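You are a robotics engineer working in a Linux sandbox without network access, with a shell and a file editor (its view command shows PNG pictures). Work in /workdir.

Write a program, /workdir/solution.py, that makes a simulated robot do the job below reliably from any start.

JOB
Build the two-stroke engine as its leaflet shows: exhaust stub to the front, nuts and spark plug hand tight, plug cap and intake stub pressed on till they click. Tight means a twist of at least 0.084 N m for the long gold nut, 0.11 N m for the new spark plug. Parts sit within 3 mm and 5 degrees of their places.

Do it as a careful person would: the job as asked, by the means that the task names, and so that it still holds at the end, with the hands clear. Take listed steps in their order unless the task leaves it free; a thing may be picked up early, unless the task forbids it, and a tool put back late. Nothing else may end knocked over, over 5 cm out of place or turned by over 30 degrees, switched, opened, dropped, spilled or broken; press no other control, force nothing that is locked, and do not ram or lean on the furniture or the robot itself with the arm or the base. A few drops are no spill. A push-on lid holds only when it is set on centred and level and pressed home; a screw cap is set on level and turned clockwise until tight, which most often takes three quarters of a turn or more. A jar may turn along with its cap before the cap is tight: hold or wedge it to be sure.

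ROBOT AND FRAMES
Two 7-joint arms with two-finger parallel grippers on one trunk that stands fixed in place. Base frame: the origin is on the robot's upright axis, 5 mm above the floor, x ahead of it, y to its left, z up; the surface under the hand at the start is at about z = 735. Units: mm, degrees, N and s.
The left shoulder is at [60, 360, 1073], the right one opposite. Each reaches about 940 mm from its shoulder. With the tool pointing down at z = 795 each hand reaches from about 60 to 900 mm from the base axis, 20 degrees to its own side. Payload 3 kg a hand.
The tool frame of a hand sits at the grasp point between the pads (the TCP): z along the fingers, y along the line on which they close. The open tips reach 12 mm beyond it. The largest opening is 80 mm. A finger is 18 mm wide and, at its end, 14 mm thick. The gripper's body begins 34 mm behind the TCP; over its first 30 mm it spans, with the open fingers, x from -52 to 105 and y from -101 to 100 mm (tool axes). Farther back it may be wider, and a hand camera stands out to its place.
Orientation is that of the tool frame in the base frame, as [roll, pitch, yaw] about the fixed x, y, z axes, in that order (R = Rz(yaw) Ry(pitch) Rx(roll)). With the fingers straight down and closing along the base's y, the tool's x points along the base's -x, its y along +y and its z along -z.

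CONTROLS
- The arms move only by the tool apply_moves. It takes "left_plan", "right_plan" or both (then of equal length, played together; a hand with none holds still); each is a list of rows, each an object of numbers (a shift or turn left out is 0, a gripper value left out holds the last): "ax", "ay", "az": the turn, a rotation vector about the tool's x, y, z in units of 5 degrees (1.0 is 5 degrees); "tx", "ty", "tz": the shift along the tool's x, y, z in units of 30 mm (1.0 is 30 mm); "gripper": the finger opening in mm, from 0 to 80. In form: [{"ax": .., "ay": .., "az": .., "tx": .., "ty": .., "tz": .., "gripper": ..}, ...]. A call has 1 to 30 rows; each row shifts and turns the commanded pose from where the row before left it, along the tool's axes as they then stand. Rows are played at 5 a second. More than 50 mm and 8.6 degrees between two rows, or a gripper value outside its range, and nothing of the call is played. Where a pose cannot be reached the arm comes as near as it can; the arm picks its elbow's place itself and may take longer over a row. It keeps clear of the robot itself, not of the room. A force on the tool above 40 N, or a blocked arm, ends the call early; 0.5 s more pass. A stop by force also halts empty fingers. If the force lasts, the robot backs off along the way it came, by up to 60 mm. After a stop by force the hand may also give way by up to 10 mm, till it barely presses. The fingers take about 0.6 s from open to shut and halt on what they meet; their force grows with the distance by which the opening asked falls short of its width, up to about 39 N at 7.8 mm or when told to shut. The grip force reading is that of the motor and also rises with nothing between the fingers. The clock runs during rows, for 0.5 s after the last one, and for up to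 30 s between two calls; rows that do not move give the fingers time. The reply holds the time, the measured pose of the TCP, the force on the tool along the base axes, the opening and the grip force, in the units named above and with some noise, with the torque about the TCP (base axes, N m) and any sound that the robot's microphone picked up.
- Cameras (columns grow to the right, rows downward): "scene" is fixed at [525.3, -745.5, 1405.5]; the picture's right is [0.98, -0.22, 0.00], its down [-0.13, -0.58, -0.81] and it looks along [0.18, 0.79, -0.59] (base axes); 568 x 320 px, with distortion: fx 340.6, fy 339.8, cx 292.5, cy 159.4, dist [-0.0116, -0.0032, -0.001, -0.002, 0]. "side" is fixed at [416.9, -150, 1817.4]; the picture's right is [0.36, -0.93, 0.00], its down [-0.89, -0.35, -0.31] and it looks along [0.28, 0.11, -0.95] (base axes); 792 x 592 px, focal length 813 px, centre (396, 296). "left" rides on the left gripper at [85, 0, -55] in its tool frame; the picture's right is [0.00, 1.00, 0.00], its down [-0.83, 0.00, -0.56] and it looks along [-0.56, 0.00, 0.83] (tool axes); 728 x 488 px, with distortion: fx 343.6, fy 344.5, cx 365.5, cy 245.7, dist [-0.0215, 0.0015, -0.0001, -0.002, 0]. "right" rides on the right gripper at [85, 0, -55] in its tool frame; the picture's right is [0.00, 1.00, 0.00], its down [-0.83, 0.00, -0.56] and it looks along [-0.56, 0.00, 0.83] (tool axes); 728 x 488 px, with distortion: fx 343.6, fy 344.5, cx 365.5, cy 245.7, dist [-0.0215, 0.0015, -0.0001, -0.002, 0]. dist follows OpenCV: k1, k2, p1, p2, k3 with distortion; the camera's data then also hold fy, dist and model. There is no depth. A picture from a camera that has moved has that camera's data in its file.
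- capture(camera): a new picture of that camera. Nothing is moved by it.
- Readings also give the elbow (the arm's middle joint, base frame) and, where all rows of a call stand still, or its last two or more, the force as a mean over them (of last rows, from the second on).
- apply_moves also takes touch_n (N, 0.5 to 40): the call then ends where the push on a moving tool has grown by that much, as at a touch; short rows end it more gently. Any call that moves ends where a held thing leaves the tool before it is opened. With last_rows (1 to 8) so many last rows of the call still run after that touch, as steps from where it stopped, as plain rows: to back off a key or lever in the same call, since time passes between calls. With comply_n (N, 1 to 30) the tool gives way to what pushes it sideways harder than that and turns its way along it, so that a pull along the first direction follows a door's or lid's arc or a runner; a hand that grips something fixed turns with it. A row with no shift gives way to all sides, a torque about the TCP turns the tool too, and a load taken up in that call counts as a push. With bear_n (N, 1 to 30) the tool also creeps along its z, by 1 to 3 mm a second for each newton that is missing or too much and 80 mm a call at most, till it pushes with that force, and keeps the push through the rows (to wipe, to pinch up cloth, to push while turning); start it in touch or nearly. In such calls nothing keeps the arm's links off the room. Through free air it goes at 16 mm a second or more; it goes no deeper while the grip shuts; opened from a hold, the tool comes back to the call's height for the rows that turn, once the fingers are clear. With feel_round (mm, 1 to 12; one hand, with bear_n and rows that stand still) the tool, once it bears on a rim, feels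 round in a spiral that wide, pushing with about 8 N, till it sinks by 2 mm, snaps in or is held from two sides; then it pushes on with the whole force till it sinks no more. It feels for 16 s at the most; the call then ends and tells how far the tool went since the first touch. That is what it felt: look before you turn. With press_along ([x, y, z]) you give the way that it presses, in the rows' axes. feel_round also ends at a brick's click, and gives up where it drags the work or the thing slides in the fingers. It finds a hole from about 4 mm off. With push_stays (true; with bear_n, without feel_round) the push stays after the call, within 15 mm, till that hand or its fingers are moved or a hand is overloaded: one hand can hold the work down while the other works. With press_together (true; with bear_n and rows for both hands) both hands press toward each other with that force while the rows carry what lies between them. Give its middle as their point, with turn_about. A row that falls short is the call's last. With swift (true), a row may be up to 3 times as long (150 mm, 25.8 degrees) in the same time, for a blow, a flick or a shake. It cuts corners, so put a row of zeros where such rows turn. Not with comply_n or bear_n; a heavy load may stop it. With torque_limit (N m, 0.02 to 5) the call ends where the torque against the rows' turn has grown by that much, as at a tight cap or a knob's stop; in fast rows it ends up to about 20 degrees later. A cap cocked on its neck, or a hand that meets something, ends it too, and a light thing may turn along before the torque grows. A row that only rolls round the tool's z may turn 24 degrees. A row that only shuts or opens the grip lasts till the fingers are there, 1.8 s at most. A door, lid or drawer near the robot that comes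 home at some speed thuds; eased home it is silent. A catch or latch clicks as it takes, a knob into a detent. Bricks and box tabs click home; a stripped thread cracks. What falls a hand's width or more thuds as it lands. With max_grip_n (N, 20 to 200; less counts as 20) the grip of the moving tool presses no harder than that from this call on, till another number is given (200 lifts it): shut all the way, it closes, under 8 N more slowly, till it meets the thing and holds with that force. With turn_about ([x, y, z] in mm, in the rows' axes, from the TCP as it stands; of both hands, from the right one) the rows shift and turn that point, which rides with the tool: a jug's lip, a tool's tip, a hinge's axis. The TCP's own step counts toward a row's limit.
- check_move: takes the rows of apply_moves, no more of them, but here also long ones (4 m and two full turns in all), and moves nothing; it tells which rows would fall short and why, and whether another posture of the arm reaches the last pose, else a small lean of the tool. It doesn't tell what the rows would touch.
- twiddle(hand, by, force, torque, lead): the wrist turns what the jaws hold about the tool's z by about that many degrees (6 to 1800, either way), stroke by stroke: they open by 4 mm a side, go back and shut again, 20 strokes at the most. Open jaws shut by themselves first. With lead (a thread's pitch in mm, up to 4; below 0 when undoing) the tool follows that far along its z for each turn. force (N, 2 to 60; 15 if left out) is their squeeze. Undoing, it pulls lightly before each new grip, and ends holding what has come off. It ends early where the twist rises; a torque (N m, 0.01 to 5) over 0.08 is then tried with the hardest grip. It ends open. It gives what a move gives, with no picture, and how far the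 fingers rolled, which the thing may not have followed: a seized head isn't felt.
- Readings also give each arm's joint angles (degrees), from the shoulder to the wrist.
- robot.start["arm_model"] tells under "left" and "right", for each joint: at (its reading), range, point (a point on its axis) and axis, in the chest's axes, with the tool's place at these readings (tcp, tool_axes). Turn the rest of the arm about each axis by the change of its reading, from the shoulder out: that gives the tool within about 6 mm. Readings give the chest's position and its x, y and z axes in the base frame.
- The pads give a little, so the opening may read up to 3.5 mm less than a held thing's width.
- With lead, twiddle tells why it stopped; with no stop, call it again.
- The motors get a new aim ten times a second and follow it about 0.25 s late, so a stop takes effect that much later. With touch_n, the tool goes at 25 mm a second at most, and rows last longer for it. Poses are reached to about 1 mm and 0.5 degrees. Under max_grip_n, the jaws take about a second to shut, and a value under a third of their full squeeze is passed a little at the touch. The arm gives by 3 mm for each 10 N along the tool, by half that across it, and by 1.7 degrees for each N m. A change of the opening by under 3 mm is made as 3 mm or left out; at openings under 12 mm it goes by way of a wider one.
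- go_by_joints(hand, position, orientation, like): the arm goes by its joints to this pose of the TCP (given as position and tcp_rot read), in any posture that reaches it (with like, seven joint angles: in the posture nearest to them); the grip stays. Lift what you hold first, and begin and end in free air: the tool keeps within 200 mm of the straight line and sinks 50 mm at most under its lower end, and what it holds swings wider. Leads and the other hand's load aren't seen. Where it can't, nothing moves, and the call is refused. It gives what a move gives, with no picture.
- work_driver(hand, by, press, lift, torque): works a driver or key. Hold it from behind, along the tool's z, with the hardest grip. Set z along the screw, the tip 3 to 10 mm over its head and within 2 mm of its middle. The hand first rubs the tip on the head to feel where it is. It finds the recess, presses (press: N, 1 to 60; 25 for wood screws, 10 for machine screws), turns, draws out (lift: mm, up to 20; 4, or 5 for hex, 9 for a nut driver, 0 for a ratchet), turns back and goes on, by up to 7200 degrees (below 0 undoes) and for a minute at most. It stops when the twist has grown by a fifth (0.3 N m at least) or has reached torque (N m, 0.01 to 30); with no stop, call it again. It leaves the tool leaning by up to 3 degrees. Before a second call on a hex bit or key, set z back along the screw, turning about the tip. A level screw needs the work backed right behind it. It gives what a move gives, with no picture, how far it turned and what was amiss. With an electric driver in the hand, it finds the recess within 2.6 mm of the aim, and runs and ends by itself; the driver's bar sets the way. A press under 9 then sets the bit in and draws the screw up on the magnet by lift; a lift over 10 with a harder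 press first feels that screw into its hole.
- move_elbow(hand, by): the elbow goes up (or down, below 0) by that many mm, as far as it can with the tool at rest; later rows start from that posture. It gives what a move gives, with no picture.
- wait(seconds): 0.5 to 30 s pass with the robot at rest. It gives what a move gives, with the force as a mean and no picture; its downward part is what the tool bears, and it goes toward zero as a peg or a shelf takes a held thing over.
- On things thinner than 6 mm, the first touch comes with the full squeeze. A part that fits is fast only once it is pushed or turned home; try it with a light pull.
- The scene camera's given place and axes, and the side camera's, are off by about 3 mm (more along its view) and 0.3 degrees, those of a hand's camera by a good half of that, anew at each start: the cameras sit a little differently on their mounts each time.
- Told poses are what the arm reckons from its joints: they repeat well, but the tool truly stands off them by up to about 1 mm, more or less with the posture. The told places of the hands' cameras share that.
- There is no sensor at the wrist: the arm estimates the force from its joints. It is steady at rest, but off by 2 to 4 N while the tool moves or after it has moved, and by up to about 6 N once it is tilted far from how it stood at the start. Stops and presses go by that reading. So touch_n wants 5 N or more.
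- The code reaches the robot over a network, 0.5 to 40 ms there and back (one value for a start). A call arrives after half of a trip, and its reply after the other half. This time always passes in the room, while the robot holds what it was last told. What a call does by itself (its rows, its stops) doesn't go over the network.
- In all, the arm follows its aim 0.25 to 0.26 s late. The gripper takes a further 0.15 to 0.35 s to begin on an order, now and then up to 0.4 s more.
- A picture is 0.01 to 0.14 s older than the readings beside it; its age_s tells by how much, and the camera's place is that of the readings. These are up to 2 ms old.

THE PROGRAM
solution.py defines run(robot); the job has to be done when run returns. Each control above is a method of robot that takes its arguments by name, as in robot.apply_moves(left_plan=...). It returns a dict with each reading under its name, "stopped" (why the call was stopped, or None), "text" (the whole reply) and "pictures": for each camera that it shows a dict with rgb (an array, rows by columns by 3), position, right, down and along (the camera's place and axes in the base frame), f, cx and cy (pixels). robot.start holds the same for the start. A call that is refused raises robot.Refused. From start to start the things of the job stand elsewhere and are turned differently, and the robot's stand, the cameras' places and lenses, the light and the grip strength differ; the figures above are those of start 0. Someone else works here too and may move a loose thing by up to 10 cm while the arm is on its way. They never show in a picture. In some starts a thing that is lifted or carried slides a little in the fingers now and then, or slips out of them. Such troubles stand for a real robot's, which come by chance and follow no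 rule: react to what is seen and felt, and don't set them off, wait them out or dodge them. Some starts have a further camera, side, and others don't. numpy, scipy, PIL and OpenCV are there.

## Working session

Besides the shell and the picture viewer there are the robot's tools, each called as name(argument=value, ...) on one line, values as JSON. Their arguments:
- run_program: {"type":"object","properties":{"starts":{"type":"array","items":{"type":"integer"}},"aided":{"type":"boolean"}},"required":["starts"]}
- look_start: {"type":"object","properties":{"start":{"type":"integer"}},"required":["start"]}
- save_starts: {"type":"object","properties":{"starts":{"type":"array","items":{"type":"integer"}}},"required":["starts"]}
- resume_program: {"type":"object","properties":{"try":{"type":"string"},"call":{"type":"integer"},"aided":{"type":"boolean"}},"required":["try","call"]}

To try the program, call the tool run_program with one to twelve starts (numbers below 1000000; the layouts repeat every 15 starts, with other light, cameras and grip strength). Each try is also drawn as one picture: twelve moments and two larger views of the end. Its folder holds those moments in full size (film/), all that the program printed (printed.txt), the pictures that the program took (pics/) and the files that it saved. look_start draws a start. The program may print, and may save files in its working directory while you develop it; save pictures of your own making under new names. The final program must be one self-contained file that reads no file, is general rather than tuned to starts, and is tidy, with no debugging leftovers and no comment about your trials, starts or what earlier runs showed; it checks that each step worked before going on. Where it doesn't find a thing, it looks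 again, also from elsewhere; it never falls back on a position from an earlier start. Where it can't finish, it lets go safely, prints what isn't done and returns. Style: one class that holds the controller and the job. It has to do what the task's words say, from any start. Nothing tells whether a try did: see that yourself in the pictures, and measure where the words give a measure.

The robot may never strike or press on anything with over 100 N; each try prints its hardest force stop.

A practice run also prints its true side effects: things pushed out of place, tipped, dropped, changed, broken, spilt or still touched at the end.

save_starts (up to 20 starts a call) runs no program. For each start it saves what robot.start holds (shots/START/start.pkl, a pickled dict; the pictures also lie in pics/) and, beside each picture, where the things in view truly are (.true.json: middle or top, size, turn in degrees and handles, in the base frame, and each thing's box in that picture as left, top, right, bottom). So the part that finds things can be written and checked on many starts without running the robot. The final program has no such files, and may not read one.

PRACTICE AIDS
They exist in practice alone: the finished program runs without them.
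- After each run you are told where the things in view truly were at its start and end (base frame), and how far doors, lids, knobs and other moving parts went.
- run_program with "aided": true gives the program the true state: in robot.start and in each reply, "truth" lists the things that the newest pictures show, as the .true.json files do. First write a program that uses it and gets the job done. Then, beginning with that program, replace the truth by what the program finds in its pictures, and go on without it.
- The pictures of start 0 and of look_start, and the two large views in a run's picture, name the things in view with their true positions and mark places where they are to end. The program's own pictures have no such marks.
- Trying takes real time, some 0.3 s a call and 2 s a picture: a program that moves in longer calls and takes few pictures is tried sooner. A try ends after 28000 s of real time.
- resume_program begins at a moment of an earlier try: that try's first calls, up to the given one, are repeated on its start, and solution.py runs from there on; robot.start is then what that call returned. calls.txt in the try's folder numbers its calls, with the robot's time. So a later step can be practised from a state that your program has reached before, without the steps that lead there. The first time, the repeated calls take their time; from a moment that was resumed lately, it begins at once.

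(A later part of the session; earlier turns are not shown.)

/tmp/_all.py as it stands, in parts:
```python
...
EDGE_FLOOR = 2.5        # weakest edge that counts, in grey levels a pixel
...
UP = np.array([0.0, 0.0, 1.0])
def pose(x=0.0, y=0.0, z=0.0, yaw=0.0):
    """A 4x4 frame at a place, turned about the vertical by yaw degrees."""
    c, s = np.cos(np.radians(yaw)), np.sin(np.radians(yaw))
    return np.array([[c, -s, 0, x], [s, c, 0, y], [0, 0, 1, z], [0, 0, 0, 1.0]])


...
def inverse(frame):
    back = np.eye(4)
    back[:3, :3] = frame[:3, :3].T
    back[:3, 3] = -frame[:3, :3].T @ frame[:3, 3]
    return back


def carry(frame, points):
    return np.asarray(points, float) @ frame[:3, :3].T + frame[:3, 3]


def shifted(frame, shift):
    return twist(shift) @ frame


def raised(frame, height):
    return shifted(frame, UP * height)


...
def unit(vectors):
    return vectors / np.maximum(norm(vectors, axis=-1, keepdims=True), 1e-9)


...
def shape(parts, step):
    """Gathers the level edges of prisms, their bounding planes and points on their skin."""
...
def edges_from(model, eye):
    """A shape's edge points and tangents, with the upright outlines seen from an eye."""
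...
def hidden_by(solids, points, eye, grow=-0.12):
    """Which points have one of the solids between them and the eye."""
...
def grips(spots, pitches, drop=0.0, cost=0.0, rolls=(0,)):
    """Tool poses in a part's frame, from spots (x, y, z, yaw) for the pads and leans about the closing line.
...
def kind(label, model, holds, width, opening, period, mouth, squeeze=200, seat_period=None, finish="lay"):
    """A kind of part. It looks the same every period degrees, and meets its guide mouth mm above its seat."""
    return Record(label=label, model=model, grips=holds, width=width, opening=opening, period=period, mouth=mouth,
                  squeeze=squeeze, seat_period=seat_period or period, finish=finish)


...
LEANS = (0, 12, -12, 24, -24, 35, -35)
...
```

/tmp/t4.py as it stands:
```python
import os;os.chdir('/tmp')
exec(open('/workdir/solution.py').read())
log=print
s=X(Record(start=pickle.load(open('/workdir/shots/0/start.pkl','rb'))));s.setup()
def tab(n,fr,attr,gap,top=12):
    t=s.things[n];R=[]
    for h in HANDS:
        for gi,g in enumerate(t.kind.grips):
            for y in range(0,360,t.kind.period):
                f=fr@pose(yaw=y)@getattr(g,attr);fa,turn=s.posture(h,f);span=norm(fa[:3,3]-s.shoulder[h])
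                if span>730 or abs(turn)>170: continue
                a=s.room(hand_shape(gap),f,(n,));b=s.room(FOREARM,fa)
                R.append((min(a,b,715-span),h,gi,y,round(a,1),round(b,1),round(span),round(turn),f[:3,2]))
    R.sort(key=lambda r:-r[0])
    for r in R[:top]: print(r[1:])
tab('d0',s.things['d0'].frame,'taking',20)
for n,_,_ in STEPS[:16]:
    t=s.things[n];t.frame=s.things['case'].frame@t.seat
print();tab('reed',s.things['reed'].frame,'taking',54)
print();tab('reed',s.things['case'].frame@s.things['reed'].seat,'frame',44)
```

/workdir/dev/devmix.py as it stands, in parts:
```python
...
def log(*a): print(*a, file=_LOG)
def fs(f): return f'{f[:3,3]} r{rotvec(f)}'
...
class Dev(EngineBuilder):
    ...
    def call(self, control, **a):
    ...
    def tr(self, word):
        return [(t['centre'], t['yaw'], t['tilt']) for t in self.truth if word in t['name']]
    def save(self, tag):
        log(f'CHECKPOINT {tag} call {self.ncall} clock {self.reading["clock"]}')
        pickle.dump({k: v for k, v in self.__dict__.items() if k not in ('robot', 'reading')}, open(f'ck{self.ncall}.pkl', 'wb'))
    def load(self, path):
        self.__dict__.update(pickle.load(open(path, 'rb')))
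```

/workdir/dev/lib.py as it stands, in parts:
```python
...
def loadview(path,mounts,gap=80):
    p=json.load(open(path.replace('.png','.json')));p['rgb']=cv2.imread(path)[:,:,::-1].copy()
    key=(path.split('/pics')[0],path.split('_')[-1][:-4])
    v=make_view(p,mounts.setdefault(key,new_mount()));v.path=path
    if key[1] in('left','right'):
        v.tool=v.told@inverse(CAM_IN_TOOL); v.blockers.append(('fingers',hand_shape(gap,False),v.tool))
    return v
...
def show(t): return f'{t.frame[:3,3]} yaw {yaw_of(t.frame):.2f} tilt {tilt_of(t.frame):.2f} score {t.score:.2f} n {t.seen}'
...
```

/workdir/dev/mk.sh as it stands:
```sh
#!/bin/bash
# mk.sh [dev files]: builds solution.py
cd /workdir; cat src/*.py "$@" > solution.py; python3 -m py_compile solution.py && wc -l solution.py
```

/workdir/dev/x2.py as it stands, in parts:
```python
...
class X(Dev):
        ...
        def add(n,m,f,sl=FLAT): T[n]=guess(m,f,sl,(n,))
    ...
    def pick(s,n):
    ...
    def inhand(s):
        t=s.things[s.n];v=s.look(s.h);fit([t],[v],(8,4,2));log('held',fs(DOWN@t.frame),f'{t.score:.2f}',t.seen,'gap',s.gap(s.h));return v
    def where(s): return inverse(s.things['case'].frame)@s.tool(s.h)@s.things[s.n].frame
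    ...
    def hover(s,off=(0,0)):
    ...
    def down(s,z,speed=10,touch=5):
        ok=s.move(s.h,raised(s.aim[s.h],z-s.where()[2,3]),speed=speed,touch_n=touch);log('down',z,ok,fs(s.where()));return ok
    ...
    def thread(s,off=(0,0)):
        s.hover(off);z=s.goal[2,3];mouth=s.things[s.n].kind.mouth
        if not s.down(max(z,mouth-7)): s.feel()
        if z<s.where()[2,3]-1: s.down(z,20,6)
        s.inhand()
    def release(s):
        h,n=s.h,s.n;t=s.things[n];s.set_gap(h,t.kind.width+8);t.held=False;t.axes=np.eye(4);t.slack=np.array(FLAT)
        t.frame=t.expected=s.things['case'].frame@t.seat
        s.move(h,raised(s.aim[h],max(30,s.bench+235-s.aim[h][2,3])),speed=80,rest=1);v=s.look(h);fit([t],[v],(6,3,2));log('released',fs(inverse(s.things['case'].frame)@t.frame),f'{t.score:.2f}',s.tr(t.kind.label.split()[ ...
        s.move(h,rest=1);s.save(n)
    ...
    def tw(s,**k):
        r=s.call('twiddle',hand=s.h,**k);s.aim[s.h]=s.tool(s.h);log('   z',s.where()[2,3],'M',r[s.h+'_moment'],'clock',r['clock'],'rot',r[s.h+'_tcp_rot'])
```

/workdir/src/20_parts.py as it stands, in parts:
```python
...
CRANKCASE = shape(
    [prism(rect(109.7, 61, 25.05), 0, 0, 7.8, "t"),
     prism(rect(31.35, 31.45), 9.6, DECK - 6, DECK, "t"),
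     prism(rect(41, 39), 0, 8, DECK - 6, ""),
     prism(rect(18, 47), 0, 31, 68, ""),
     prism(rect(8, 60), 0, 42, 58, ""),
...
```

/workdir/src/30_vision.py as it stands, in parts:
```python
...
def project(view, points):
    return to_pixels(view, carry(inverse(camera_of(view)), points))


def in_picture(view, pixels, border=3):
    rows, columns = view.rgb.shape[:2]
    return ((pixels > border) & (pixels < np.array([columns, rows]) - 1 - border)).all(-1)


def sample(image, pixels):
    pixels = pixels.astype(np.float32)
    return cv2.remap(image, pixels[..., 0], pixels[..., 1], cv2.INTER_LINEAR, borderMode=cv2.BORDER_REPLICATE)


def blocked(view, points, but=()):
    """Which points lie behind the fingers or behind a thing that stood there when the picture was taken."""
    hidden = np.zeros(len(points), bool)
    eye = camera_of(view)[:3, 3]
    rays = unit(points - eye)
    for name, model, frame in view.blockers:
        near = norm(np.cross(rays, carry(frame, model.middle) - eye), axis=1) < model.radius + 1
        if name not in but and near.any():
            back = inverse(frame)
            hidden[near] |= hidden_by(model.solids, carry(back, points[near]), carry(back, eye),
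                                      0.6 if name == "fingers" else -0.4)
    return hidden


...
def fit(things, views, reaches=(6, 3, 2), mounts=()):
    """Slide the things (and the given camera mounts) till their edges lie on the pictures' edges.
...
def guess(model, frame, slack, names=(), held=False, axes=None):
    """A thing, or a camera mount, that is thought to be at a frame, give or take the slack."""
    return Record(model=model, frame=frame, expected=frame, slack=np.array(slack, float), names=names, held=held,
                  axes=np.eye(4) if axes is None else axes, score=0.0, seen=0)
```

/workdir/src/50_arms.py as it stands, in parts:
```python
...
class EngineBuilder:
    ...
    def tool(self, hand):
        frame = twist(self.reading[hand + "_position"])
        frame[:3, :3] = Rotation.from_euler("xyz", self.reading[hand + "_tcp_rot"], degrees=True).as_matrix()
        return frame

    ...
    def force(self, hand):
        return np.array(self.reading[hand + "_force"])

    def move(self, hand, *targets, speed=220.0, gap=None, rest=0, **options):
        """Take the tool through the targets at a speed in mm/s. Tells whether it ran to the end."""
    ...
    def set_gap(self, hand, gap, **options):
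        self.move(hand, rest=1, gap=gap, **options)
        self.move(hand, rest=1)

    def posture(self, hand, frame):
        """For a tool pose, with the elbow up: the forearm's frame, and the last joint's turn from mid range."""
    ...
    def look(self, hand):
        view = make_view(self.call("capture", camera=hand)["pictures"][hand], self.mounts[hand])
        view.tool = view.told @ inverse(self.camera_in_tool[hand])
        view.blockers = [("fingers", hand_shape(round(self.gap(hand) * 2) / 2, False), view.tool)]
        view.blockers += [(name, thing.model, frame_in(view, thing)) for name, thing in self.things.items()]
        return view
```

View /workdir/view/a.png

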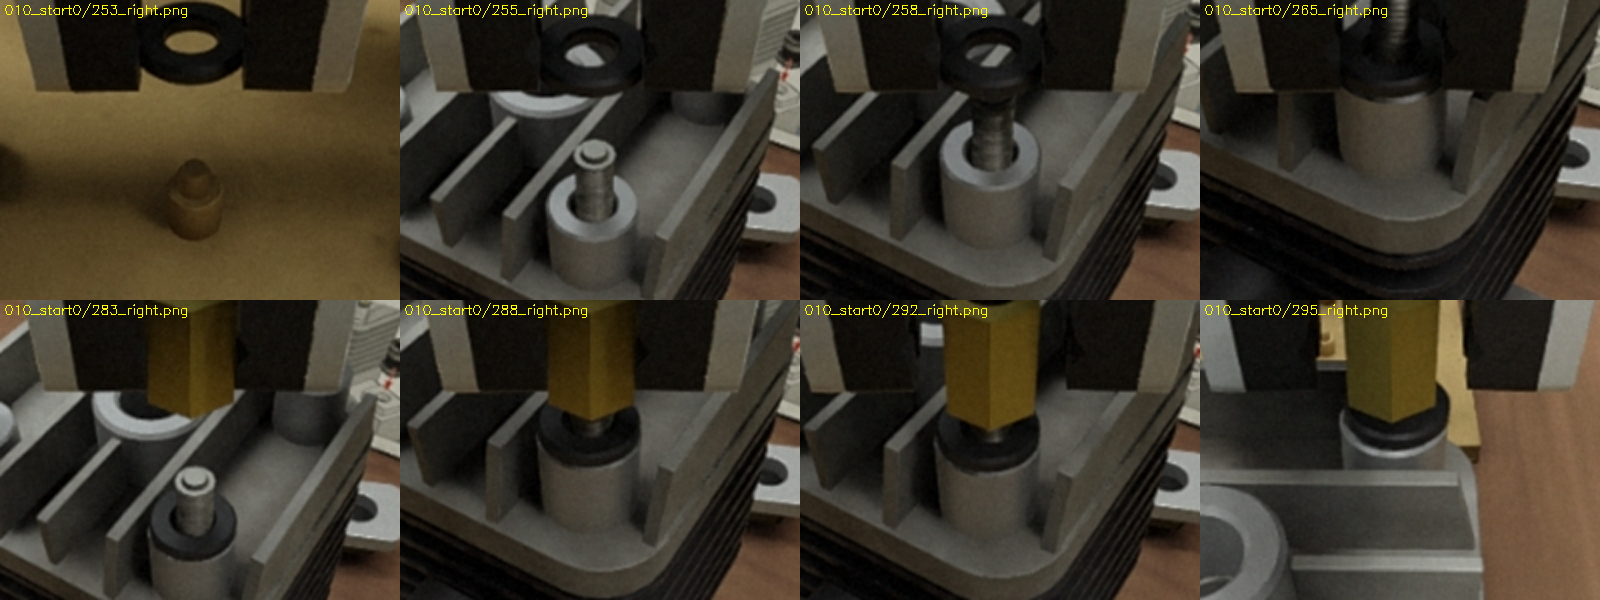

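resume_program(try="010_start0", call=258, aided=true)

```text
start 0: the program crashed; ended at 487 s after 9 calls; force stops 0; side effects: none; picture: runs/011_start0/film.png
truly, at the start (base frame, mm): green base gasket middle [594.0, 343.0, 752.0], turned -70.0 degrees; copper head gasket middle [698.0, 380.0, 752.0], turned -70.0 degrees; finned cylinder barrel middle [515.0, 138.0, 766.0], turned 10.0 degrees; small finned head middle [654.0, 212.0, 748.0], turned -102.0 degrees; hollow dowel middle [782.0, 155.0, 743.0], turned 56.0 degrees; hollow dowel middle [763.0, -50.0, 743.0], turned 81.0 degrees; thick black washer middle [719.0, -180.0, 760.0], turned -78.0 degrees; thick black washer middle [730.0, -229.0, 760.0], turned -78.0 degrees; thick black washer middle [740.0, -278.0, 760.0], turned -78.0 degrees; thick black washer middle [751.0, -327.0, 760.0], turned -78.0 degrees; reed valve middle [804.0, 37.0, 752.0], turned -60.0 degrees; long gold nut middle [668.0, -191.0, 758.0], turned -78.0 degrees; long gold nut middle [679.0, -240.0, 758.0], turned -78.0 degrees; long gold nut middle [689.0, -289.0, 758.0], turned -78.0 degrees; long gold nut middle [700.0, -338.0, 758.0], turned -78.0 degrees; new spark plug middle [799.0, -265.0, 774.0], turned -78.0 degrees
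truly, at the end (base frame, mm): finned cylinder barrel middle [662.0, 41.0, 860.0], turned -81.0 degrees; small finned head middle [671.0, 42.0, 905.0], turned -81.0 degrees; hollow dowel middle [763.0, -50.0, 743.0], turned 81.0 degrees; thick black washer middle [719.0, -180.0, 760.0], turned -78.0 degrees; thick black washer middle [648.0, 10.0, 920.0], turned -75.0 degrees; thick black washer middle [740.0, -278.0, 760.0], turned -78.0 degrees; thick black washer middle [751.0, -327.0, 760.0], turned -78.0 degrees; reed valve middle [804.0, 37.0, 752.0], turned -60.0 degrees; long gold nut middle [668.0, -191.0, 758.0], turned -78.0 degrees; long gold nut middle [648.0, 11.0, 930.0], turned -45.0 degrees; long gold nut middle [689.0, -289.0, 758.0], turned -78.0 degrees; long gold nut middle [700.0, -338.0, 758.0], turned -78.0 degrees; new spark plug middle [799.0, -265.0, 774.0], turned -78.0 degrees; red plug cap middle [862.0, -300.0, 772.0], turned -78.0 degrees; black intake stub middle [857.0, -227.0, 761.0], turned -78.0 degrees; engine leaflet middle [982.0, 8.0, 868.0], turned -79.0 degrees
Traceback (most recent call last):
  File "solution.py", line 833, in run
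    s.pick('reed');s.thread();s.release();log(time.ctime())
    ~~~~~~^^^^^^^^
  File "solution.py", line 781, in pick
    p=s.p=s.planned(n);h=p.hand;s.n=n;s.h=h
          ~~~~~~~~~^^^
  File "solution.py", line 778, in planned
    log('PLAN',n,p.hand,f'{p.cost:.2f} grip',fs(p.grip.frame@DOWN),'pick',fs(p.source@p.grip.taking@DOWN),'put',fs(p.goal@p.grip.frame@DOWN),f'{time.time()-t0:.1f}s')
                 ^^^^^^
AttributeError: 'NoneType' object has no attribute 'hand'
```

```bash
cd /workdir; R=$(ls -d runs/* | tail -1); echo $R; cat $R/log.txt | cut -c1-420 | grep -v "^left\|^right\|^chest"
```

```text
runs/011_start0
Mon Jan  4 01:25:57 2027
  #259 twiddle right {'by': 1080, 'lead': 1.0, 'force': 15, 'torque': 0.1} p[648.8, 10.0, 938.7] F[0.2, -0.5, -2.5] gap 21.7/0.0 fingers rolled: 740.0 | strokes: 7 | stopped: the twist at the wrist rose to the torque asked for
   z 186.4926083685122 M [0.19, -0.1, 0.01] clock 472.2 rot [179.5, -0.8, -70.4]
[([668.0, -191.0, 758.0], -78.0, 0), ([648.0, 11.0, 930.0], -40.0, 0), ([689.0, -289.0, 758.0], -78.0, 0), ([700.0, -338.0, 758.0], -78.0, 0)] clock: 472.2
stops so far: 2, the hardest at 44 N
fingers rolled: 740.0
strokes: 7
stopped: the twist at the wrist rose to the torque asked for Mon Jan  4 01:27:31 2027
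  #261 twiddle right {'by': 60, 'lead': 1.0, 'force': 15, 'torque': 0.12} p[648.9, 10.1, 938.6] F[0.8, -0.3, -2.2] gap 21.7/0.0 fingers rolled: 2.0 | strokes: 2 | stopped: the twist at the wrist rose to the torque asked for
   z 186.38989140974792 M [0.08, 0.06, -0.04] clock 484.1 rot [179.8, -0.8, -74.9]
[([668.0, -191.0, 758.0], -78.0, 0), ([648.0, 11.0, 930.0], -45.0, 0), ([689.0, -289.0, 758.0], -78.0, 0), ([700.0, -338.0, 758.0], -78.0, 0)] {'stopped': 'the twist at the wrist rose to the torque asked for', 'clock': 484.1, 'stops so far': '2, the hardest at 44 N', 'fingers rolled': 2.0, 'strokes': 2, 'pictures': {}} Mon Jan  4 01:28:07 2027
released [ 29.62 -27.54 187.08] r[ -0.02  -0.01 -20.95] 0.85 [([668.0, -191.0, 758.0], -78.0, 0), ([648.0, 11.0, 930.0], -45.0, 0), ([689.0, -289.0, 758.0], -78.0, 0), ([700.0, -338.0, 758.0], -78.0, 0)]
CHECKPOINT n1 call 267 clock 487.3
```

```bash
cd /workdir
head -14 /tmp/t4.py > /tmp/t9.py; cat >> /tmp/t9.py <<'E'
    for r in R[:top]: print(*r[1:])
s.things['reed'].kind.grips=grips([(0, 0, 33.5, 0), (0, 0, 33.5, 90)], LEANS,rolls=(0,12,-12,22,-22))
tab('reed',s.things['reed'].frame,'taking',50)
E
python3 /tmp/t9.py
```

```text
left 43 0 -1.1 2.3 703 77 [ 0.   -0.42 -0.91]
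right 53 180 5.5 -4.7 699 159 [ 0.18  0.5  -0.85]
right 19 0 -5.5 5.5 709 -103 [ 0.09  0.52 -0.85]
right 23 180 -5.5 5.5 709 77 [ 0.09  0.52 -0.85]
right 33 180 -1.0 20.1 721 80 [-0.02  0.65 -0.76]
right 29 0 -1.0 20.1 721 -100 [-0.02  0.65 -0.76]
left 41 0 2.0 7.7 724 88 [-0.08 -0.28 -0.96]
right 41 180 2.6 -4.1 725 144 [ 0.08  0.28 -0.96]
right 47 0 -4.2 -4.1 725 -36 [ 0.08  0.28 -0.96]
right 7 0 -2.6 -4.0 726 -123 [ 0.07  0.28 -0.96]
right 11 180 -2.6 -4.0 726 57 [ 0.07  0.28 -0.96]
right 59 0 -12.9 -4.7 699 -21 [ 0.18  0.5  -0.85]
```

```bash
cd /workdir && cat > dev/r.py <<'E'
def spin(s,n,lead,open_,lim):
    h=s.h
    s.set_gap(h,open_)
    turn=s.posture(h,s.tool(h))[1];back=60*int((155-turn)/60);log('turn',turn,back,s.reading[h+'_joint angles'])
    def roll(a,l): k=int(np.ceil(abs(a)/23.5));return [dict(az=a/k/5,tz=l*a/360/k/30)]*k
    if back: s.call('apply_moves',**{h+'_plan':roll(-back,0)})
    st=60*int((turn+back+158)/60)
    for i in range(n):
        r=s.call('apply_moves',**{h+'_plan':[dict(gripper=0)]+roll(st,lead)+[dict(gripper=open_)]+roll(-st,0)},torque_limit=lim)
        log(st,r['clock'],r[h+'_moment'],r[h+'_joint angles'])
        if r['stopped']: break
    s.aim[h]=s.tool(h);s.look(h);log(time.ctime())
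def run(robot):
    s=X(robot);s.load('/workdir/runs/010_start0/ck258.pkl');log(time.ctime())
    s.tw(by=1080,lead=1.0,force=15,torque=0.1);s.look(s.h);log(s.tr('nut')[1],time.ctime())
    for tq in (.2,.35,.7): s.tw(by=60,lead=1.0,force=15,torque=tq);s.look(s.h);log(s.tr('nut')[1])
    s.release()
    s.pick('w3');s.thread();s.release()
    s.pick('n3');s.hover();s.down(185);log(time.ctime());spin(s,7,1,22,.25);log(s.tr('nut'))
    s.tw(by=1080,lead=1.0,force=15,torque=0.2);s.look(s.h);log(s.tr('nut'),time.ctime());s.release()
    s.pick('plug');s.hover();s.down(170);s.inhand();s.move(s.h,rest=1);s.save('plug down');log(s.tr('plug'),time.ctime())
    for i in range(3):
        s.tw(by=1080,lead=1.25,force=15,torque=0.2);s.look(s.h);log(s.tr('plug'),time.ctime())
        if s.reading['stopped']: break
    s.release()
    s.pick('cap');s.hover();s.down(200);s.inhand();s.move(s.h,rest=1);s.save('cap');log(s.tr('cap'))
    for n in range(6):
        s.move(s.h,raised(s.aim[s.h],-2),speed=5,rest=2);log(s.force(s.h),fs(s.where()))
    s.inhand();s.release();log(time.ctime())
E
dev/mk.sh dev/devmix.py dev/x2.py dev/r.py
```

```text
856 solution.py
```

resume_program(try="010_start0", call=258, aided=true)

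```text
start 0: the program crashed; ended at 726 s after 118 calls; force stops 0; side effects: none; picture: runs/012_start0/film.png
truly, at the start (base frame, mm): green base gasket middle [594.0, 343.0, 752.0], turned -70.0 degrees; copper head gasket middle [698.0, 380.0, 752.0], turned -70.0 degrees; finned cylinder barrel middle [515.0, 138.0, 766.0], turned 10.0 degrees; small finned head middle [654.0, 212.0, 748.0], turned -102.0 degrees; hollow dowel middle [782.0, 155.0, 743.0], turned 56.0 degrees; hollow dowel middle [763.0, -50.0, 743.0], turned 81.0 degrees; thick black washer middle [719.0, -180.0, 760.0], turned -78.0 degrees; thick black washer middle [730.0, -229.0, 760.0], turned -78.0 degrees; thick black washer middle [740.0, -278.0, 760.0], turned -78.0 degrees; thick black washer middle [751.0, -327.0, 760.0], turned -78.0 degrees; reed valve middle [804.0, 37.0, 752.0], turned -60.0 degrees; long gold nut middle [668.0, -191.0, 758.0], turned -78.0 degrees; long gold nut middle [679.0, -240.0, 758.0], turned -78.0 degrees; long gold nut middle [689.0, -289.0, 758.0], turned -78.0 degrees; long gold nut middle [700.0, -338.0, 758.0], turned -78.0 degrees; new spark plug middle [799.0, -265.0, 774.0], turned -78.0 degrees
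truly, at the end (base frame, mm): finned cylinder barrel middle [662.0, 41.0, 860.0], turned -81.0 degrees; small finned head middle [671.0, 42.0, 905.0], turned -81.0 degrees; hollow dowel middle [763.0, -50.0, 743.0], turned 81.0 degrees; thick black washer middle [719.0, -180.0, 760.0], turned -78.0 degrees; thick black washer middle [648.0, 10.0, 920.0], turned -75.0 degrees; thick black washer middle [740.0, -278.0, 760.0], turned -78.0 degrees; thick black washer middle [640.0, 65.0, 920.0], turned -37.0 degrees; reed valve middle [804.0, 37.0, 752.0], turned -60.0 degrees; long gold nut middle [668.0, -191.0, 758.0], turned -78.0 degrees; long gold nut middle [648.0, 11.0, 930.0], turned -65.0 degrees; long gold nut middle [689.0, -289.0, 758.0], turned -78.0 degrees; long gold nut middle [603.0, 147.0, 744.0], turned 123.0 degrees; new spark plug middle [671.0, 42.0, 938.0], turned -49.0 degrees; red plug cap middle [838.0, -8.0, 746.0], turned -33.0 degrees; black intake stub middle [857.0, -227.0, 761.0], turned -78.0 degrees; small parts board middle [774.0, -245.0, 750.0], turned -78.0 degrees
LOST
```

```bash
cd /workdir; R=$(ls -d runs/* | tail -1); echo $R; cat $R/log.txt | cut -c1-330 | grep -v "^\[ *[0-9]\|^case"
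```

```text
runs/012_start0
Mon Jan  4 01:29:26 2027
  #259 twiddle right {'by': 1080, 'lead': 1.0, 'force': 15, 'torque': 0.1} p[648.8, 10.0, 938.7] F[0.2, -0.5, -2.5] gap 21.7/0.0 fingers rolled: 740.0 | strokes: 7 | stopped: the twist at the wrist rose to the torque asked for
   z 186.4926083685122 M [0.19, -0.1, 0.01] clock 472.2 rot [179.5, -0.8, -70.4]
([648.0, 11.0, 930.0], -40.0, 0) Mon Jan  4 01:31:08 2027
  #261 twiddle right {'by': 60, 'lead': 1.0, 'force': 15, 'torque': 0.2} p[649.0, 10.4, 938.7] F[0.8, 0.2, -1.9] gap 21.7/0.0 fingers rolled: 17.0 | strokes: 2 | stopped: the twist at the wrist rose to the torque asked for
   z 186.489497748936 M [0.23, -0.01, -0.03] clock 485.0 rot [179.9, -0.7, -90.3]
([648.0, 11.0, 930.0], -60.0, 0)
  #263 twiddle right {'by': 60, 'lead': 1.0, 'force': 15, 'torque': 0.35} p[649.7, 10.2, 938.6] F[-1.1, 0.8, -1.8] gap 21.3/0.1 fingers rolled: 60.0 | strokes: 1
   z 186.3868005867813 M [-0.08, -0.24, -0.01] clock 493.5 rot [-179.5, -0.5, -150.0]
([648.0, 11.0, 930.0], -66.0, 0)
  #265 twiddle right {'by': 60, 'lead': 1.0, 'force': 15, 'torque': 0.7} p[649.7, 9.8, 938.6] F[0.1, 0.3, -1.5] gap 22.0/0.1 fingers rolled: 60.0 | strokes: 1
   z 186.39286532303748 M [-0.22, -0.23, 0.02] clock 501.0 rot [-179.5, 0.3, 149.5]
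([648.0, 11.0, 930.0], -66.0, 0)
released [ 28.23 -27.93 186.72] r[-0.02 -0.01 15.46] 0.91 [([668.0, -191.0, 758.0], -78.0, 0), ([648.0, 11.0, 930.0], -66.0, 0), ([689.0, -289.0, 758.0], -78.0, 0), ([700.0, -338.0, 758.0], -78.0, 0)]
CHECKPOINT n1 call 271 clock 504.3
PLAN w3 right 0.19 grip [ 0.  0. 10.] r[0. 0. 0.] pick [ 750.67 -327.08  768.  ] r[ 0.  0. 12.] put [639.89  66.17 932.81] r[ 0.    0.   53.63] 0.5s
  #280 apply_moves right {'max_grip_n': 200} p[750.8, -327.2, 769.3] F[1.0, 1.0, 0.6] gap 15.7/39.2 
in hand [ -0.39  -0.07 -10.21] r[ 0.17 -0.14 -0.05]
held [ -0.35   0.37 -10.23] r[ 0.17 -0.03 -0.09] 0.77 78 gap 15.7
held [ -0.37   0.5  -10.22] r[ 0.17 -0.1  -0.07] 0.68 79 gap 15.7
held [ -0.37   0.42 -10.22] r[ 0.17 -0.1  -0.07] 0.68 78 gap 15.7
at 6 [-28.05 -27.4  197.89] r[  0.38  -0.07 134.83]
  #295 apply_moves right {'touch_n': 5} p[640.6, 65.5, 940.5] F[-0.1, 0.9, -3.2] gap 15.7/39.2 stopped in row 4 (right hand): TOUCH
down 190.0 False [-28.07 -27.61 195.99] r[  0.27  -0.02 134.83]
  #296 apply_moves right {'bear_n': 9, 'feel_round': 3, 'press_along': [0.001745328365898309, 0.0017453257076118804, 0.9999969538288952]} p[639.3, 64.3, 931.2] F[-0.4, 1.8, -0.7] gap 15.7/39.0 the right tool went since the first touch: [-1.1, -1.1, 0.0] | stopped in row 5 (right hand): it sank and bears again, or is held from tw
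felt [-27.15 -28.92 186.68] r[  1.18  -0.82 134.73]
held [ -0.38   0.19 -10.22] r[ 0.17 -0.11 -0.06] 0.71 66 gap 15.7
released [-27.63 -27.99 184.86] r[0.   0.   0.01] 0.74 [([719.0, -180.0, 760.0], -78.0, 0), ([648.0, 10.0, 920.0], -75.0, 0), ([740.0, -278.0, 760.0], -78.0, 0), ([639.0, 66.0, 920.0], -37.0, 0)]
CHECKPOINT w3 call 302 clock 538.2
PLAN n3 right 0.10 grip [ 0.  0. 17.] r[ 0.  0. 30.] pick [ 699.8  -337.89  766.  ] r[ 0.  0. 12.] put [639.69  65.33 939.79] r[ 0.   0.  53.7] 0.3s
  #309 apply_moves right {'max_grip_n': 200} p[700.2, -337.9, 766.9] F[2.1, -0.7, 0.1] gap 12.6/38.8 
in hand [  0.05  -0.16 -18.4 ] r[  0.07   0.23 -30.85]
held [ -0.05   0.4  -18.4 ] r[  0.07   0.23 -30.85] 0.27 88 gap 12.6
held [ -0.6    0.35 -18.4 ] r[  0.07   0.23 -30.85] 0.17 87 gap 12.6
held [ -8.43   0.26 -18.5 ] r[  0.08   0.22 -30.84] 0.18 87 gap 12.6
at 2 [-27.83 -28.22 199.84] r[ -0.14  -0.3  104.8 ]
  #320 apply_moves right {'touch_n': 5} p[644.9, 72.0, 949.8] F[1.0, 0.2, 0.0] gap 12.6/39.1 stopped in row 5 (right hand): TOUCH
down 185 False [-27.77 -28.05 197.26] r[ -0.26  -0.29 104.8 ]
Mon Jan  4 01:34:58 2027
  #321 apply_moves right {} p[644.8, 72.0, 949.7] F[0.9, 0.0, -0.2] gap 22.4/0.0 heard: thud
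turn -27.327380661980754 180 [25.3, 39.7, 15.1, 79.8, -11.3, 61.9, -12.0]
  #324 apply_moves right {'torque_limit': 0.25} p[645.1, 72.2, 948.6] F[1.1, -0.1, -1.2] gap 0.0/30.9 stopped in row 13 (right hand): the torque grew by the amount asked; the commanded pose is now the measured one
300 566.4 [-0.08, 0.07, -0.05] [32.1, 39.0, 5.9, 79.8, -4.6, 61.3, 32.5]
Mon Jan  4 01:35:04 2027
[([668.0, -191.0, 758.0], -78.0, 0), ([648.0, 11.0, 930.0], -66.0, 0), ([689.0, -289.0, 758.0], -78.0, 0), ([603.0, 147.0, 744.0], 123.0, 180)]
  #326 twiddle right {'by': 1080, 'lead': 1.0, 'force': 15, 'torque': 0.2} p[644.8, 72.6, 948.8] F[0.3, 1.0, -0.8] gap 0.0/30.7 fingers rolled: 0.0 | strokes: 0 | stopped: the jaws are shut, and hold nothing
   z 196.21582024888372 M [-0.18, -0.05, -0.07] clock 568.5 rot [-179.8, 0.3, -174.0]
[([668.0, -191.0, 758.0], -78.0, 0), ([648.0, 11.0, 930.0], -66.0, 0), ([689.0, -289.0, 758.0], -78.0, 0), ([603.0, 147.0, 744.0], 123.0, 180)] Mon Jan  4 01:35:06 2027
released [-28.52 -34.82 194.23] r[-0.    0.   -2.59] 0.36 [([668.0, -191.0, 758.0], -78.0, 0), ([648.0, 11.0, 930.0], -66.0, 0), ([689.0, -289.0, 758.0], -78.0, 0), ([603.0, 147.0, 744.0], 123.0, 180)]
CHECKPOINT n3 call 332 clock 571.9
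PLAN plug right 0.29 grip [ 0.  0. 47.] r[0. 0. 0.] pick [ 798.96 -265.7   788.3 ] r[ 0.  0. 12.] put [671.84  42.05 958.54] r[ 0.    0.   38.76] 0.2s
  #342 apply_moves right {'max_grip_n': 200} p[799.2, -265.8, 789.3] F[1.4, 0.4, -2.2] gap 11.2/38.8 
in hand [  0.1   -0.09 -46.72] r[-0.02 -0.01 -1.44]
held [  0.26   0.36 -46.72] r[-0.02 -0.17 -1.42] 0.32 147 gap 11.2
held [  0.16   0.38 -46.72] r[-0.02 -0.21 -1.42] 0.40 149 gap 11.2
held [ -0.07   0.53 -46.72] r[-0.01 -0.22 -1.42] 0.35 151 gap 11.2
at 2 [ -0.03  -0.27 186.95] r[ -0.1    0.03 119.87]
  #353 apply_moves right {'touch_n': 5} p[672.2, 41.5, 958.7] F[-0.1, 1.4, 0.4] gap 11.2/39.0 stopped in row 7 (right hand): TOUCH
down 170 False [  0.59  -0.16 178.05] r[ -0.1    0.03 119.87]
held [ -1.3    0.41 -46.72] r[-0.02  0.24 -1.45] 0.38 156 gap 11.2
CHECKPOINT plug down call 355 clock 594.9
[([671.0, 42.0, 943.0], -50.0, 0), ([862.0, -300.0, 772.0], -78.0, 0)] Mon Jan  4 01:35:39 2027
  #356 twiddle right {'by': 1080, 'lead': 1.25, 'force': 15, 'torque': 0.2} p[672.3, 42.1, 955.5] F[0.6, 0.2, -1.4] gap 19.2/0.1 fingers rolled: 1010.0 | strokes: 7
   z 174.85933250833472 M [0.04, 0.1, -0.05] clock 655.6 rot [-179.9, -0.7, 108.6]
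[([671.0, 42.0, 940.0], 21.0, 0), ([862.0, -300.0, 772.0], -78.0, 0)] Mon Jan  4 01:38:11 2027
  #358 twiddle right {'by': 1080, 'lead': 1.25, 'force': 15, 'torque': 0.2} p[671.4, 40.6, 953.8] F[0.2, 0.5, -1.3] gap 19.2/0.0 fingers rolled: 416.0 | strokes: 6 | stopped: the twist at the wrist rose to the torque asked for
   z 173.13634174587827 M [0.0, -0.11, 0.01] clock 708.1 rot [179.8, 0.3, -131.3]
[([671.0, 42.0, 938.0], -49.0, 0), ([862.0, -300.0, 772.0], -78.0, 0)] Mon Jan  4 01:40:29 2027
released [  0.61   0.31 173.64] r[ 0.01 -0.01 -4.99] 0.57 [([671.0, 42.0, 938.0], -49.0, 0), ([862.0, -300.0, 772.0], -78.0, 0)]
CHECKPOINT plug call 364 clock 711.4
PLAN cap right 1.43 grip [-1.04  0.   34.22] r[  0. -12.   0.] pick [ 861.51 -300.45  783.22] r[  1.26 -11.96  11.96] put [670.89  41.66 976.66] r[  4.06 -11.54  38.57] 0.4s
  #372 apply_moves right {'max_grip_n': 200} p[861.5, -300.7, 784.5] F[0.8, 1.5, -0.4] gap 21.0/39.2 
in hand [ -5.93  -0.31 -33.56] r[ 0.07 11.95  0.05]
held [ -5.64   0.36 -33.62] r[ 0.07 11.81  0.07] 0.90 86 gap 21.0
  #376 apply_moves right {} p[758.8, -116.6, 1029.5] F[0.8, -0.5, 0.1] gap 0.0/29.9 heard: thud | stopped in row 10 (right hand): the held thing left the tool; the commanded pose is now the measured one
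```

```bash
cd /workdir
cat >> src/30_vision.py <<'E'
def edge_field(views, grid, height):
    """The views' edges on a level grid, as mean vectors of their doubled direction."""
    total, count = np.zeros(grid.shape, np.float32), np.full(grid.shape[:2] + (1,), 0.5, np.float32)
    rough = np.dstack([cv2.resize(grid, None, fx=0.125, fy=0.125), np.full(np.array(grid.shape[:2]) // 8, height)])
    for view in views:
        pixels = project(view, rough)
        shown = in_picture(view, pixels)
        shown[shown] = ~blocked(view, rough[shown], only=("fingers",))
        pixels = cv2.resize(pixels.astype(np.float32), None, fx=8, fy=8)
        shown = cv2.resize(shown.astype(np.float32), None, fx=8, fy=8)[..., None]
        flat = cv2.GaussianBlur(np.sqrt(sample(view.rgb, pixels) + np.float32(30)), (0, 0), 0.7)
        gx, gy = cv2.Scharr(flat, -1, 1, 0, scale=0.43), cv2.Scharr(flat, -1, 0, 1, scale=0.43)
        xx, yy, xy = (cv2.transform(product, np.ones((1, 3))) for product in (gx * gx, gy * gy, gx * gy))
        floor = 2 * EDGE_FLOOR ** 2 + 0.3 * cv2.blur(xx + yy, (5, 5))
        total += np.dstack([xx - yy, 2 * xy]) * (shown / (xx + yy + floor)[..., None])
        count += shown
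    return total / count


def sightings(model, frames, views, centre, half, cell, most):
    """The likeliest poses of a shape within half mm of a centre: one of the frames, shifted level."""
    xs, ys = (middle + cell * np.arange(-8 * int(reach / cell / 8 + 2), 8 * int(reach / cell / 8 + 2))
              for middle, reach in zip(centre, np.add(half, model.radius)))
    grid = np.dstack(np.meshgrid(xs, ys))
    fields, size = {}, int((model.radius + norm(model.middle)) / cell) + 2
    best, which = np.zeros(grid.shape[:2]), np.zeros(grid.shape[:2], int)
    for index, frame in enumerate(frames):
        eye = carry(inverse(frame), frame[:3, 3] + 3000 * UP)
        points, tangents = edges_from(model, eye)
        tangents = tangents @ frame[:3, :3].T
        keep = (np.abs(tangents[:, 2]) < 0.8) & ~hidden_by(model.solids, points, eye)
        points, (tx, ty) = carry(frame, points[keep]), unit(tangents[keep, :2]).T
        levels, score = np.round(points[:, 2] / 3), 0
        for level in np.unique(levels):
            if level not in fields:
                fields[level] = cv2.split(edge_field(views, grid, points[levels == level, 2].mean()))
            columns, rows = np.round(points[levels == level, :2] / cell).astype(int).T + size
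            for field, weights in zip(fields[level], (ty * ty - tx * tx, -2 * tx * ty)):
                kernel = np.zeros((2 * size + 1,) * 2, np.float32)
                np.add.at(kernel, (rows, columns), weights[levels == level] / len(points))
                score = score + cv2.filter2D(field, -1, kernel, borderType=cv2.BORDER_CONSTANT)
        which[score > best] = index
        best = np.maximum(best, score)
    peaks = (best == cv2.dilate(best, np.ones((7, 7)))) & (best > 0.1) & (np.abs(grid - centre) <= half).all(2)
    order = np.argsort(-best[peaks])[:most]
    return [(score, shifted(frames[index], (*place, 0)))
            for score, index, place in zip(best[peaks][order], which[peaks][order], grid[peaks][order])]


E
python3 - <<'E'
p='src/30_vision.py';s=open(p).read()
s=s.replace("def blocked(view, points, but=()):","def blocked(view, points, but=(), only=None):")
s=s.replace('''        near = norm(np.cross(rays, carry(frame, model.middle) - eye), axis=1) < model.radius + 1
        if name not in but and near.any():
''','''        if name in but or (only and name not in only):
            continue
        towards = carry(frame, model.middle) - eye
        near = towards @ towards - (rays @ towards) ** 2 < (model.radius + 1) ** 2
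        if near.any():
''')
open(p,'w').write(s)
E
cat > /tmp/d1.py <<'E'
exec(open('/workdir/dev/lib.py').read())
import time
out={}
for i in list(range(15))+[15,16,29,30,44,1001,1002,1003]:
    V=[loadview(f,{}) for f in sorted(glob.glob(f'shots/{i}/pics/*_left.png')+glob.glob(f'shots/{i}/pics/*_right.png'))]
    t0=time.time();R=[]
    for v in V:
        for sc,f in sightings(CRANKCASE,[pose(z=740,yaw=y) for y in range(-130,-49,3)],[v],(700,0),(300,550),3.5,2):
            g=guess(CRANKCASE,f,[10,10,10,.02,.02,5]);fit([g],[v],(8,4,2));R.append((g.score*g.seen-.45*g.seen,round(sc,2),g))
    R.sort(key=lambda r:-r[0]);print(i,show(R[0][2]),[(int(r[0]),float(r[1]),round(float(r[2].score),2)) for r in R],f'{time.time()-t0:.1f}');out[i]=R[0][2].frame
pickle.dump(out,open('dev/engines.pkl','wb'))
E
python3 /tmp/d1.py
```

```text
0 [669.96  43.83 733.7 ] yaw -81.24 tilt 0.02 score 0.87 n 648 [(271, 0.34, 0.87), (228, 0.33, 0.8), (-55, 0.16, 0.35), (-72, 0.18, 0.34)] 2.1
1 [676.06  -3.99 732.7 ] yaw -79.83 tilt 0.03 score 0.90 n 660 [(299, 0.32, 0.9), (218, 0.31, 0.79), (-64, 0.15, 0.35), (-79, 0.16, 0.33)] 1.9
2 [678.02  82.6  738.76] yaw -76.47 tilt 0.02 score 0.90 n 637 [(286, 0.3, 0.9), (222, 0.29, 0.93), (-65, 0.17, 0.35), (-92, 0.17, 0.31)] 2.0
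3 [665.76 -25.19 744.84] yaw -98.08 tilt 0.04 score 0.94 n 680 [(333, 0.3, 0.94), (318, 0.32, 0.93), (24, 0.21, 0.49), (-98, 0.19, 0.28)] 2.0
4 [667.29  52.67 731.99] yaw -100.90 tilt 0.02 score 0.91 n 640 [(295, 0.35, 0.91), (181, 0.33, 0.92), (19, 0.23, 0.49), (-84, 0.17, 0.32)] 1.9
5 [655.56 188.55 749.54] yaw -86.20 tilt 0.02 score 0.92 n 610 [(284, 0.25, 0.92), (140, 0.22, 1.0), (-95, 0.2, 0.31), (-176, 0.17, 0.19)] 2.0
6 [630.48 145.31 744.68] yaw -80.42 tilt 0.03 score 0.94 n 588 [(288, 0.34, 0.94), (245, 0.32, 0.84), (-90, 0.19, 0.32), (-110, 0.15, 0.28)] 2.0
7 [617.98 208.6  735.64] yaw -77.35 tilt 0.02 score 0.90 n 636 [(286, 0.32, 0.9), (247, 0.32, 0.91), (-69, 0.15, 0.32), (-76, 0.18, 0.34)] 2.0
8 [642.4  265.45 746.04] yaw -77.00 tilt 0.03 score 0.93 n 633 [(306, 0.26, 0.93), (171, 0.29, 0.99), (-73, 0.14, 0.33), (-137, 0.17, 0.26)] 2.0
9 [669.18  -2.82 750.83] yaw -88.05 tilt 0.02 score 0.91 n 569 [(263, 0.36, 0.91), (251, 0.32, 0.83), (-45, 0.19, 0.38), (-58, 0.19, 0.36)] 2.0
10 [705.53  35.53 752.91] yaw -77.74 tilt 0.01 score 0.96 n 629 [(318, 0.26, 0.96), (264, 0.29, 0.91), (-75, 0.17, 0.34), (-184, 0.16, 0.2)] 2.0
11 [ 680.14 -177.44  744.88] yaw -104.13 tilt 0.02 score 0.90 n 638 [(285, 0.27, 0.9), (197, 0.28, 0.84), (-103, 0.16, 0.29), (-159, 0.19, 0.21)] 2.0
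12 [605.7  110.16 744.19] yaw -91.13 tilt 0.03 score 0.87 n 635 [(269, 0.36, 0.87), (238, 0.31, 0.92), (-93, 0.18, 0.29), (-116, 0.2, 0.29)] 2.0
13 [663.73  23.3  745.26] yaw -100.32 tilt 0.02 score 0.93 n 657 [(314, 0.32, 0.93), (282, 0.33, 0.87), (-37, 0.16, 0.38), (-99, 0.21, 0.3)] 2.1
14 [616.65 170.13 744.  ] yaw -79.06 tilt 0.02 score 0.90 n 647 [(291, 0.32, 0.9), (174, 0.32, 0.88), (-72, 0.21, 0.33), (-129, 0.19, 0.27)] 2.0
15 [674.11  41.46 739.36] yaw -81.00 tilt 0.01 score 0.97 n 607 [(316, 0.31, 0.97), (273, 0.28, 0.88), (1, 0.16, 0.45), (-165, 0.14, 0.21)] 2.0
16 [660.55  95.32 744.95] yaw -79.90 tilt 0.01 score 0.94 n 624 [(307, 0.33, 0.94), (296, 0.27, 0.91), (-86, 0.16, 0.32), (-87, 0.14, 0.31)] 2.0
29 [616.19 170.8  728.4 ] yaw -79.09 tilt 0.02 score 0.95 n 652 [(327, 0.32, 0.95), (116, 0.23, 1.0), (-7, 0.16, 0.42), (-64, 0.17, 0.35)] 2.0
30 [675.04  42.57 736.42] yaw -80.88 tilt 0.01 score 0.97 n 630 [(328, 0.31, 0.97), (300, 0.32, 0.9), (55, 0.19, 0.65), (-125, 0.16, 0.26)] 2.0
44 [615.28 168.24 734.93] yaw -79.25 tilt 0.02 score 0.82 n 660 [(246, 0.33, 0.82), (155, 0.27, 0.99), (-56, 0.2, 0.36), (-137, 0.19, 0.26)] 2.0
1001 [ 679.4  -176.76  730.47] yaw -103.99 tilt 0.00 score 0.96 n 332 [(170, 0.31, 0.96), (132, 0.28, 0.81), (-24, 0.17, 0.39), (-122, 0.17, 0.27)] 2.0
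1002 [650.55  59.19 741.07] yaw -91.10 tilt 0.02 score 0.91 n 622 [(284, 0.29, 0.91), (207, 0.34, 0.84), (-24, 0.15, 0.41), (-138, 0.18, 0.26)] 2.0
1003 [660.93  27.39 733.22] yaw -100.30 tilt 0.02 score 0.94 n 638 [(310, 0.31, 0.94), (187, 0.35, 0.81), (-28, 0.17, 0.39), (-48, 0.19, 0.37)] 1.9
```

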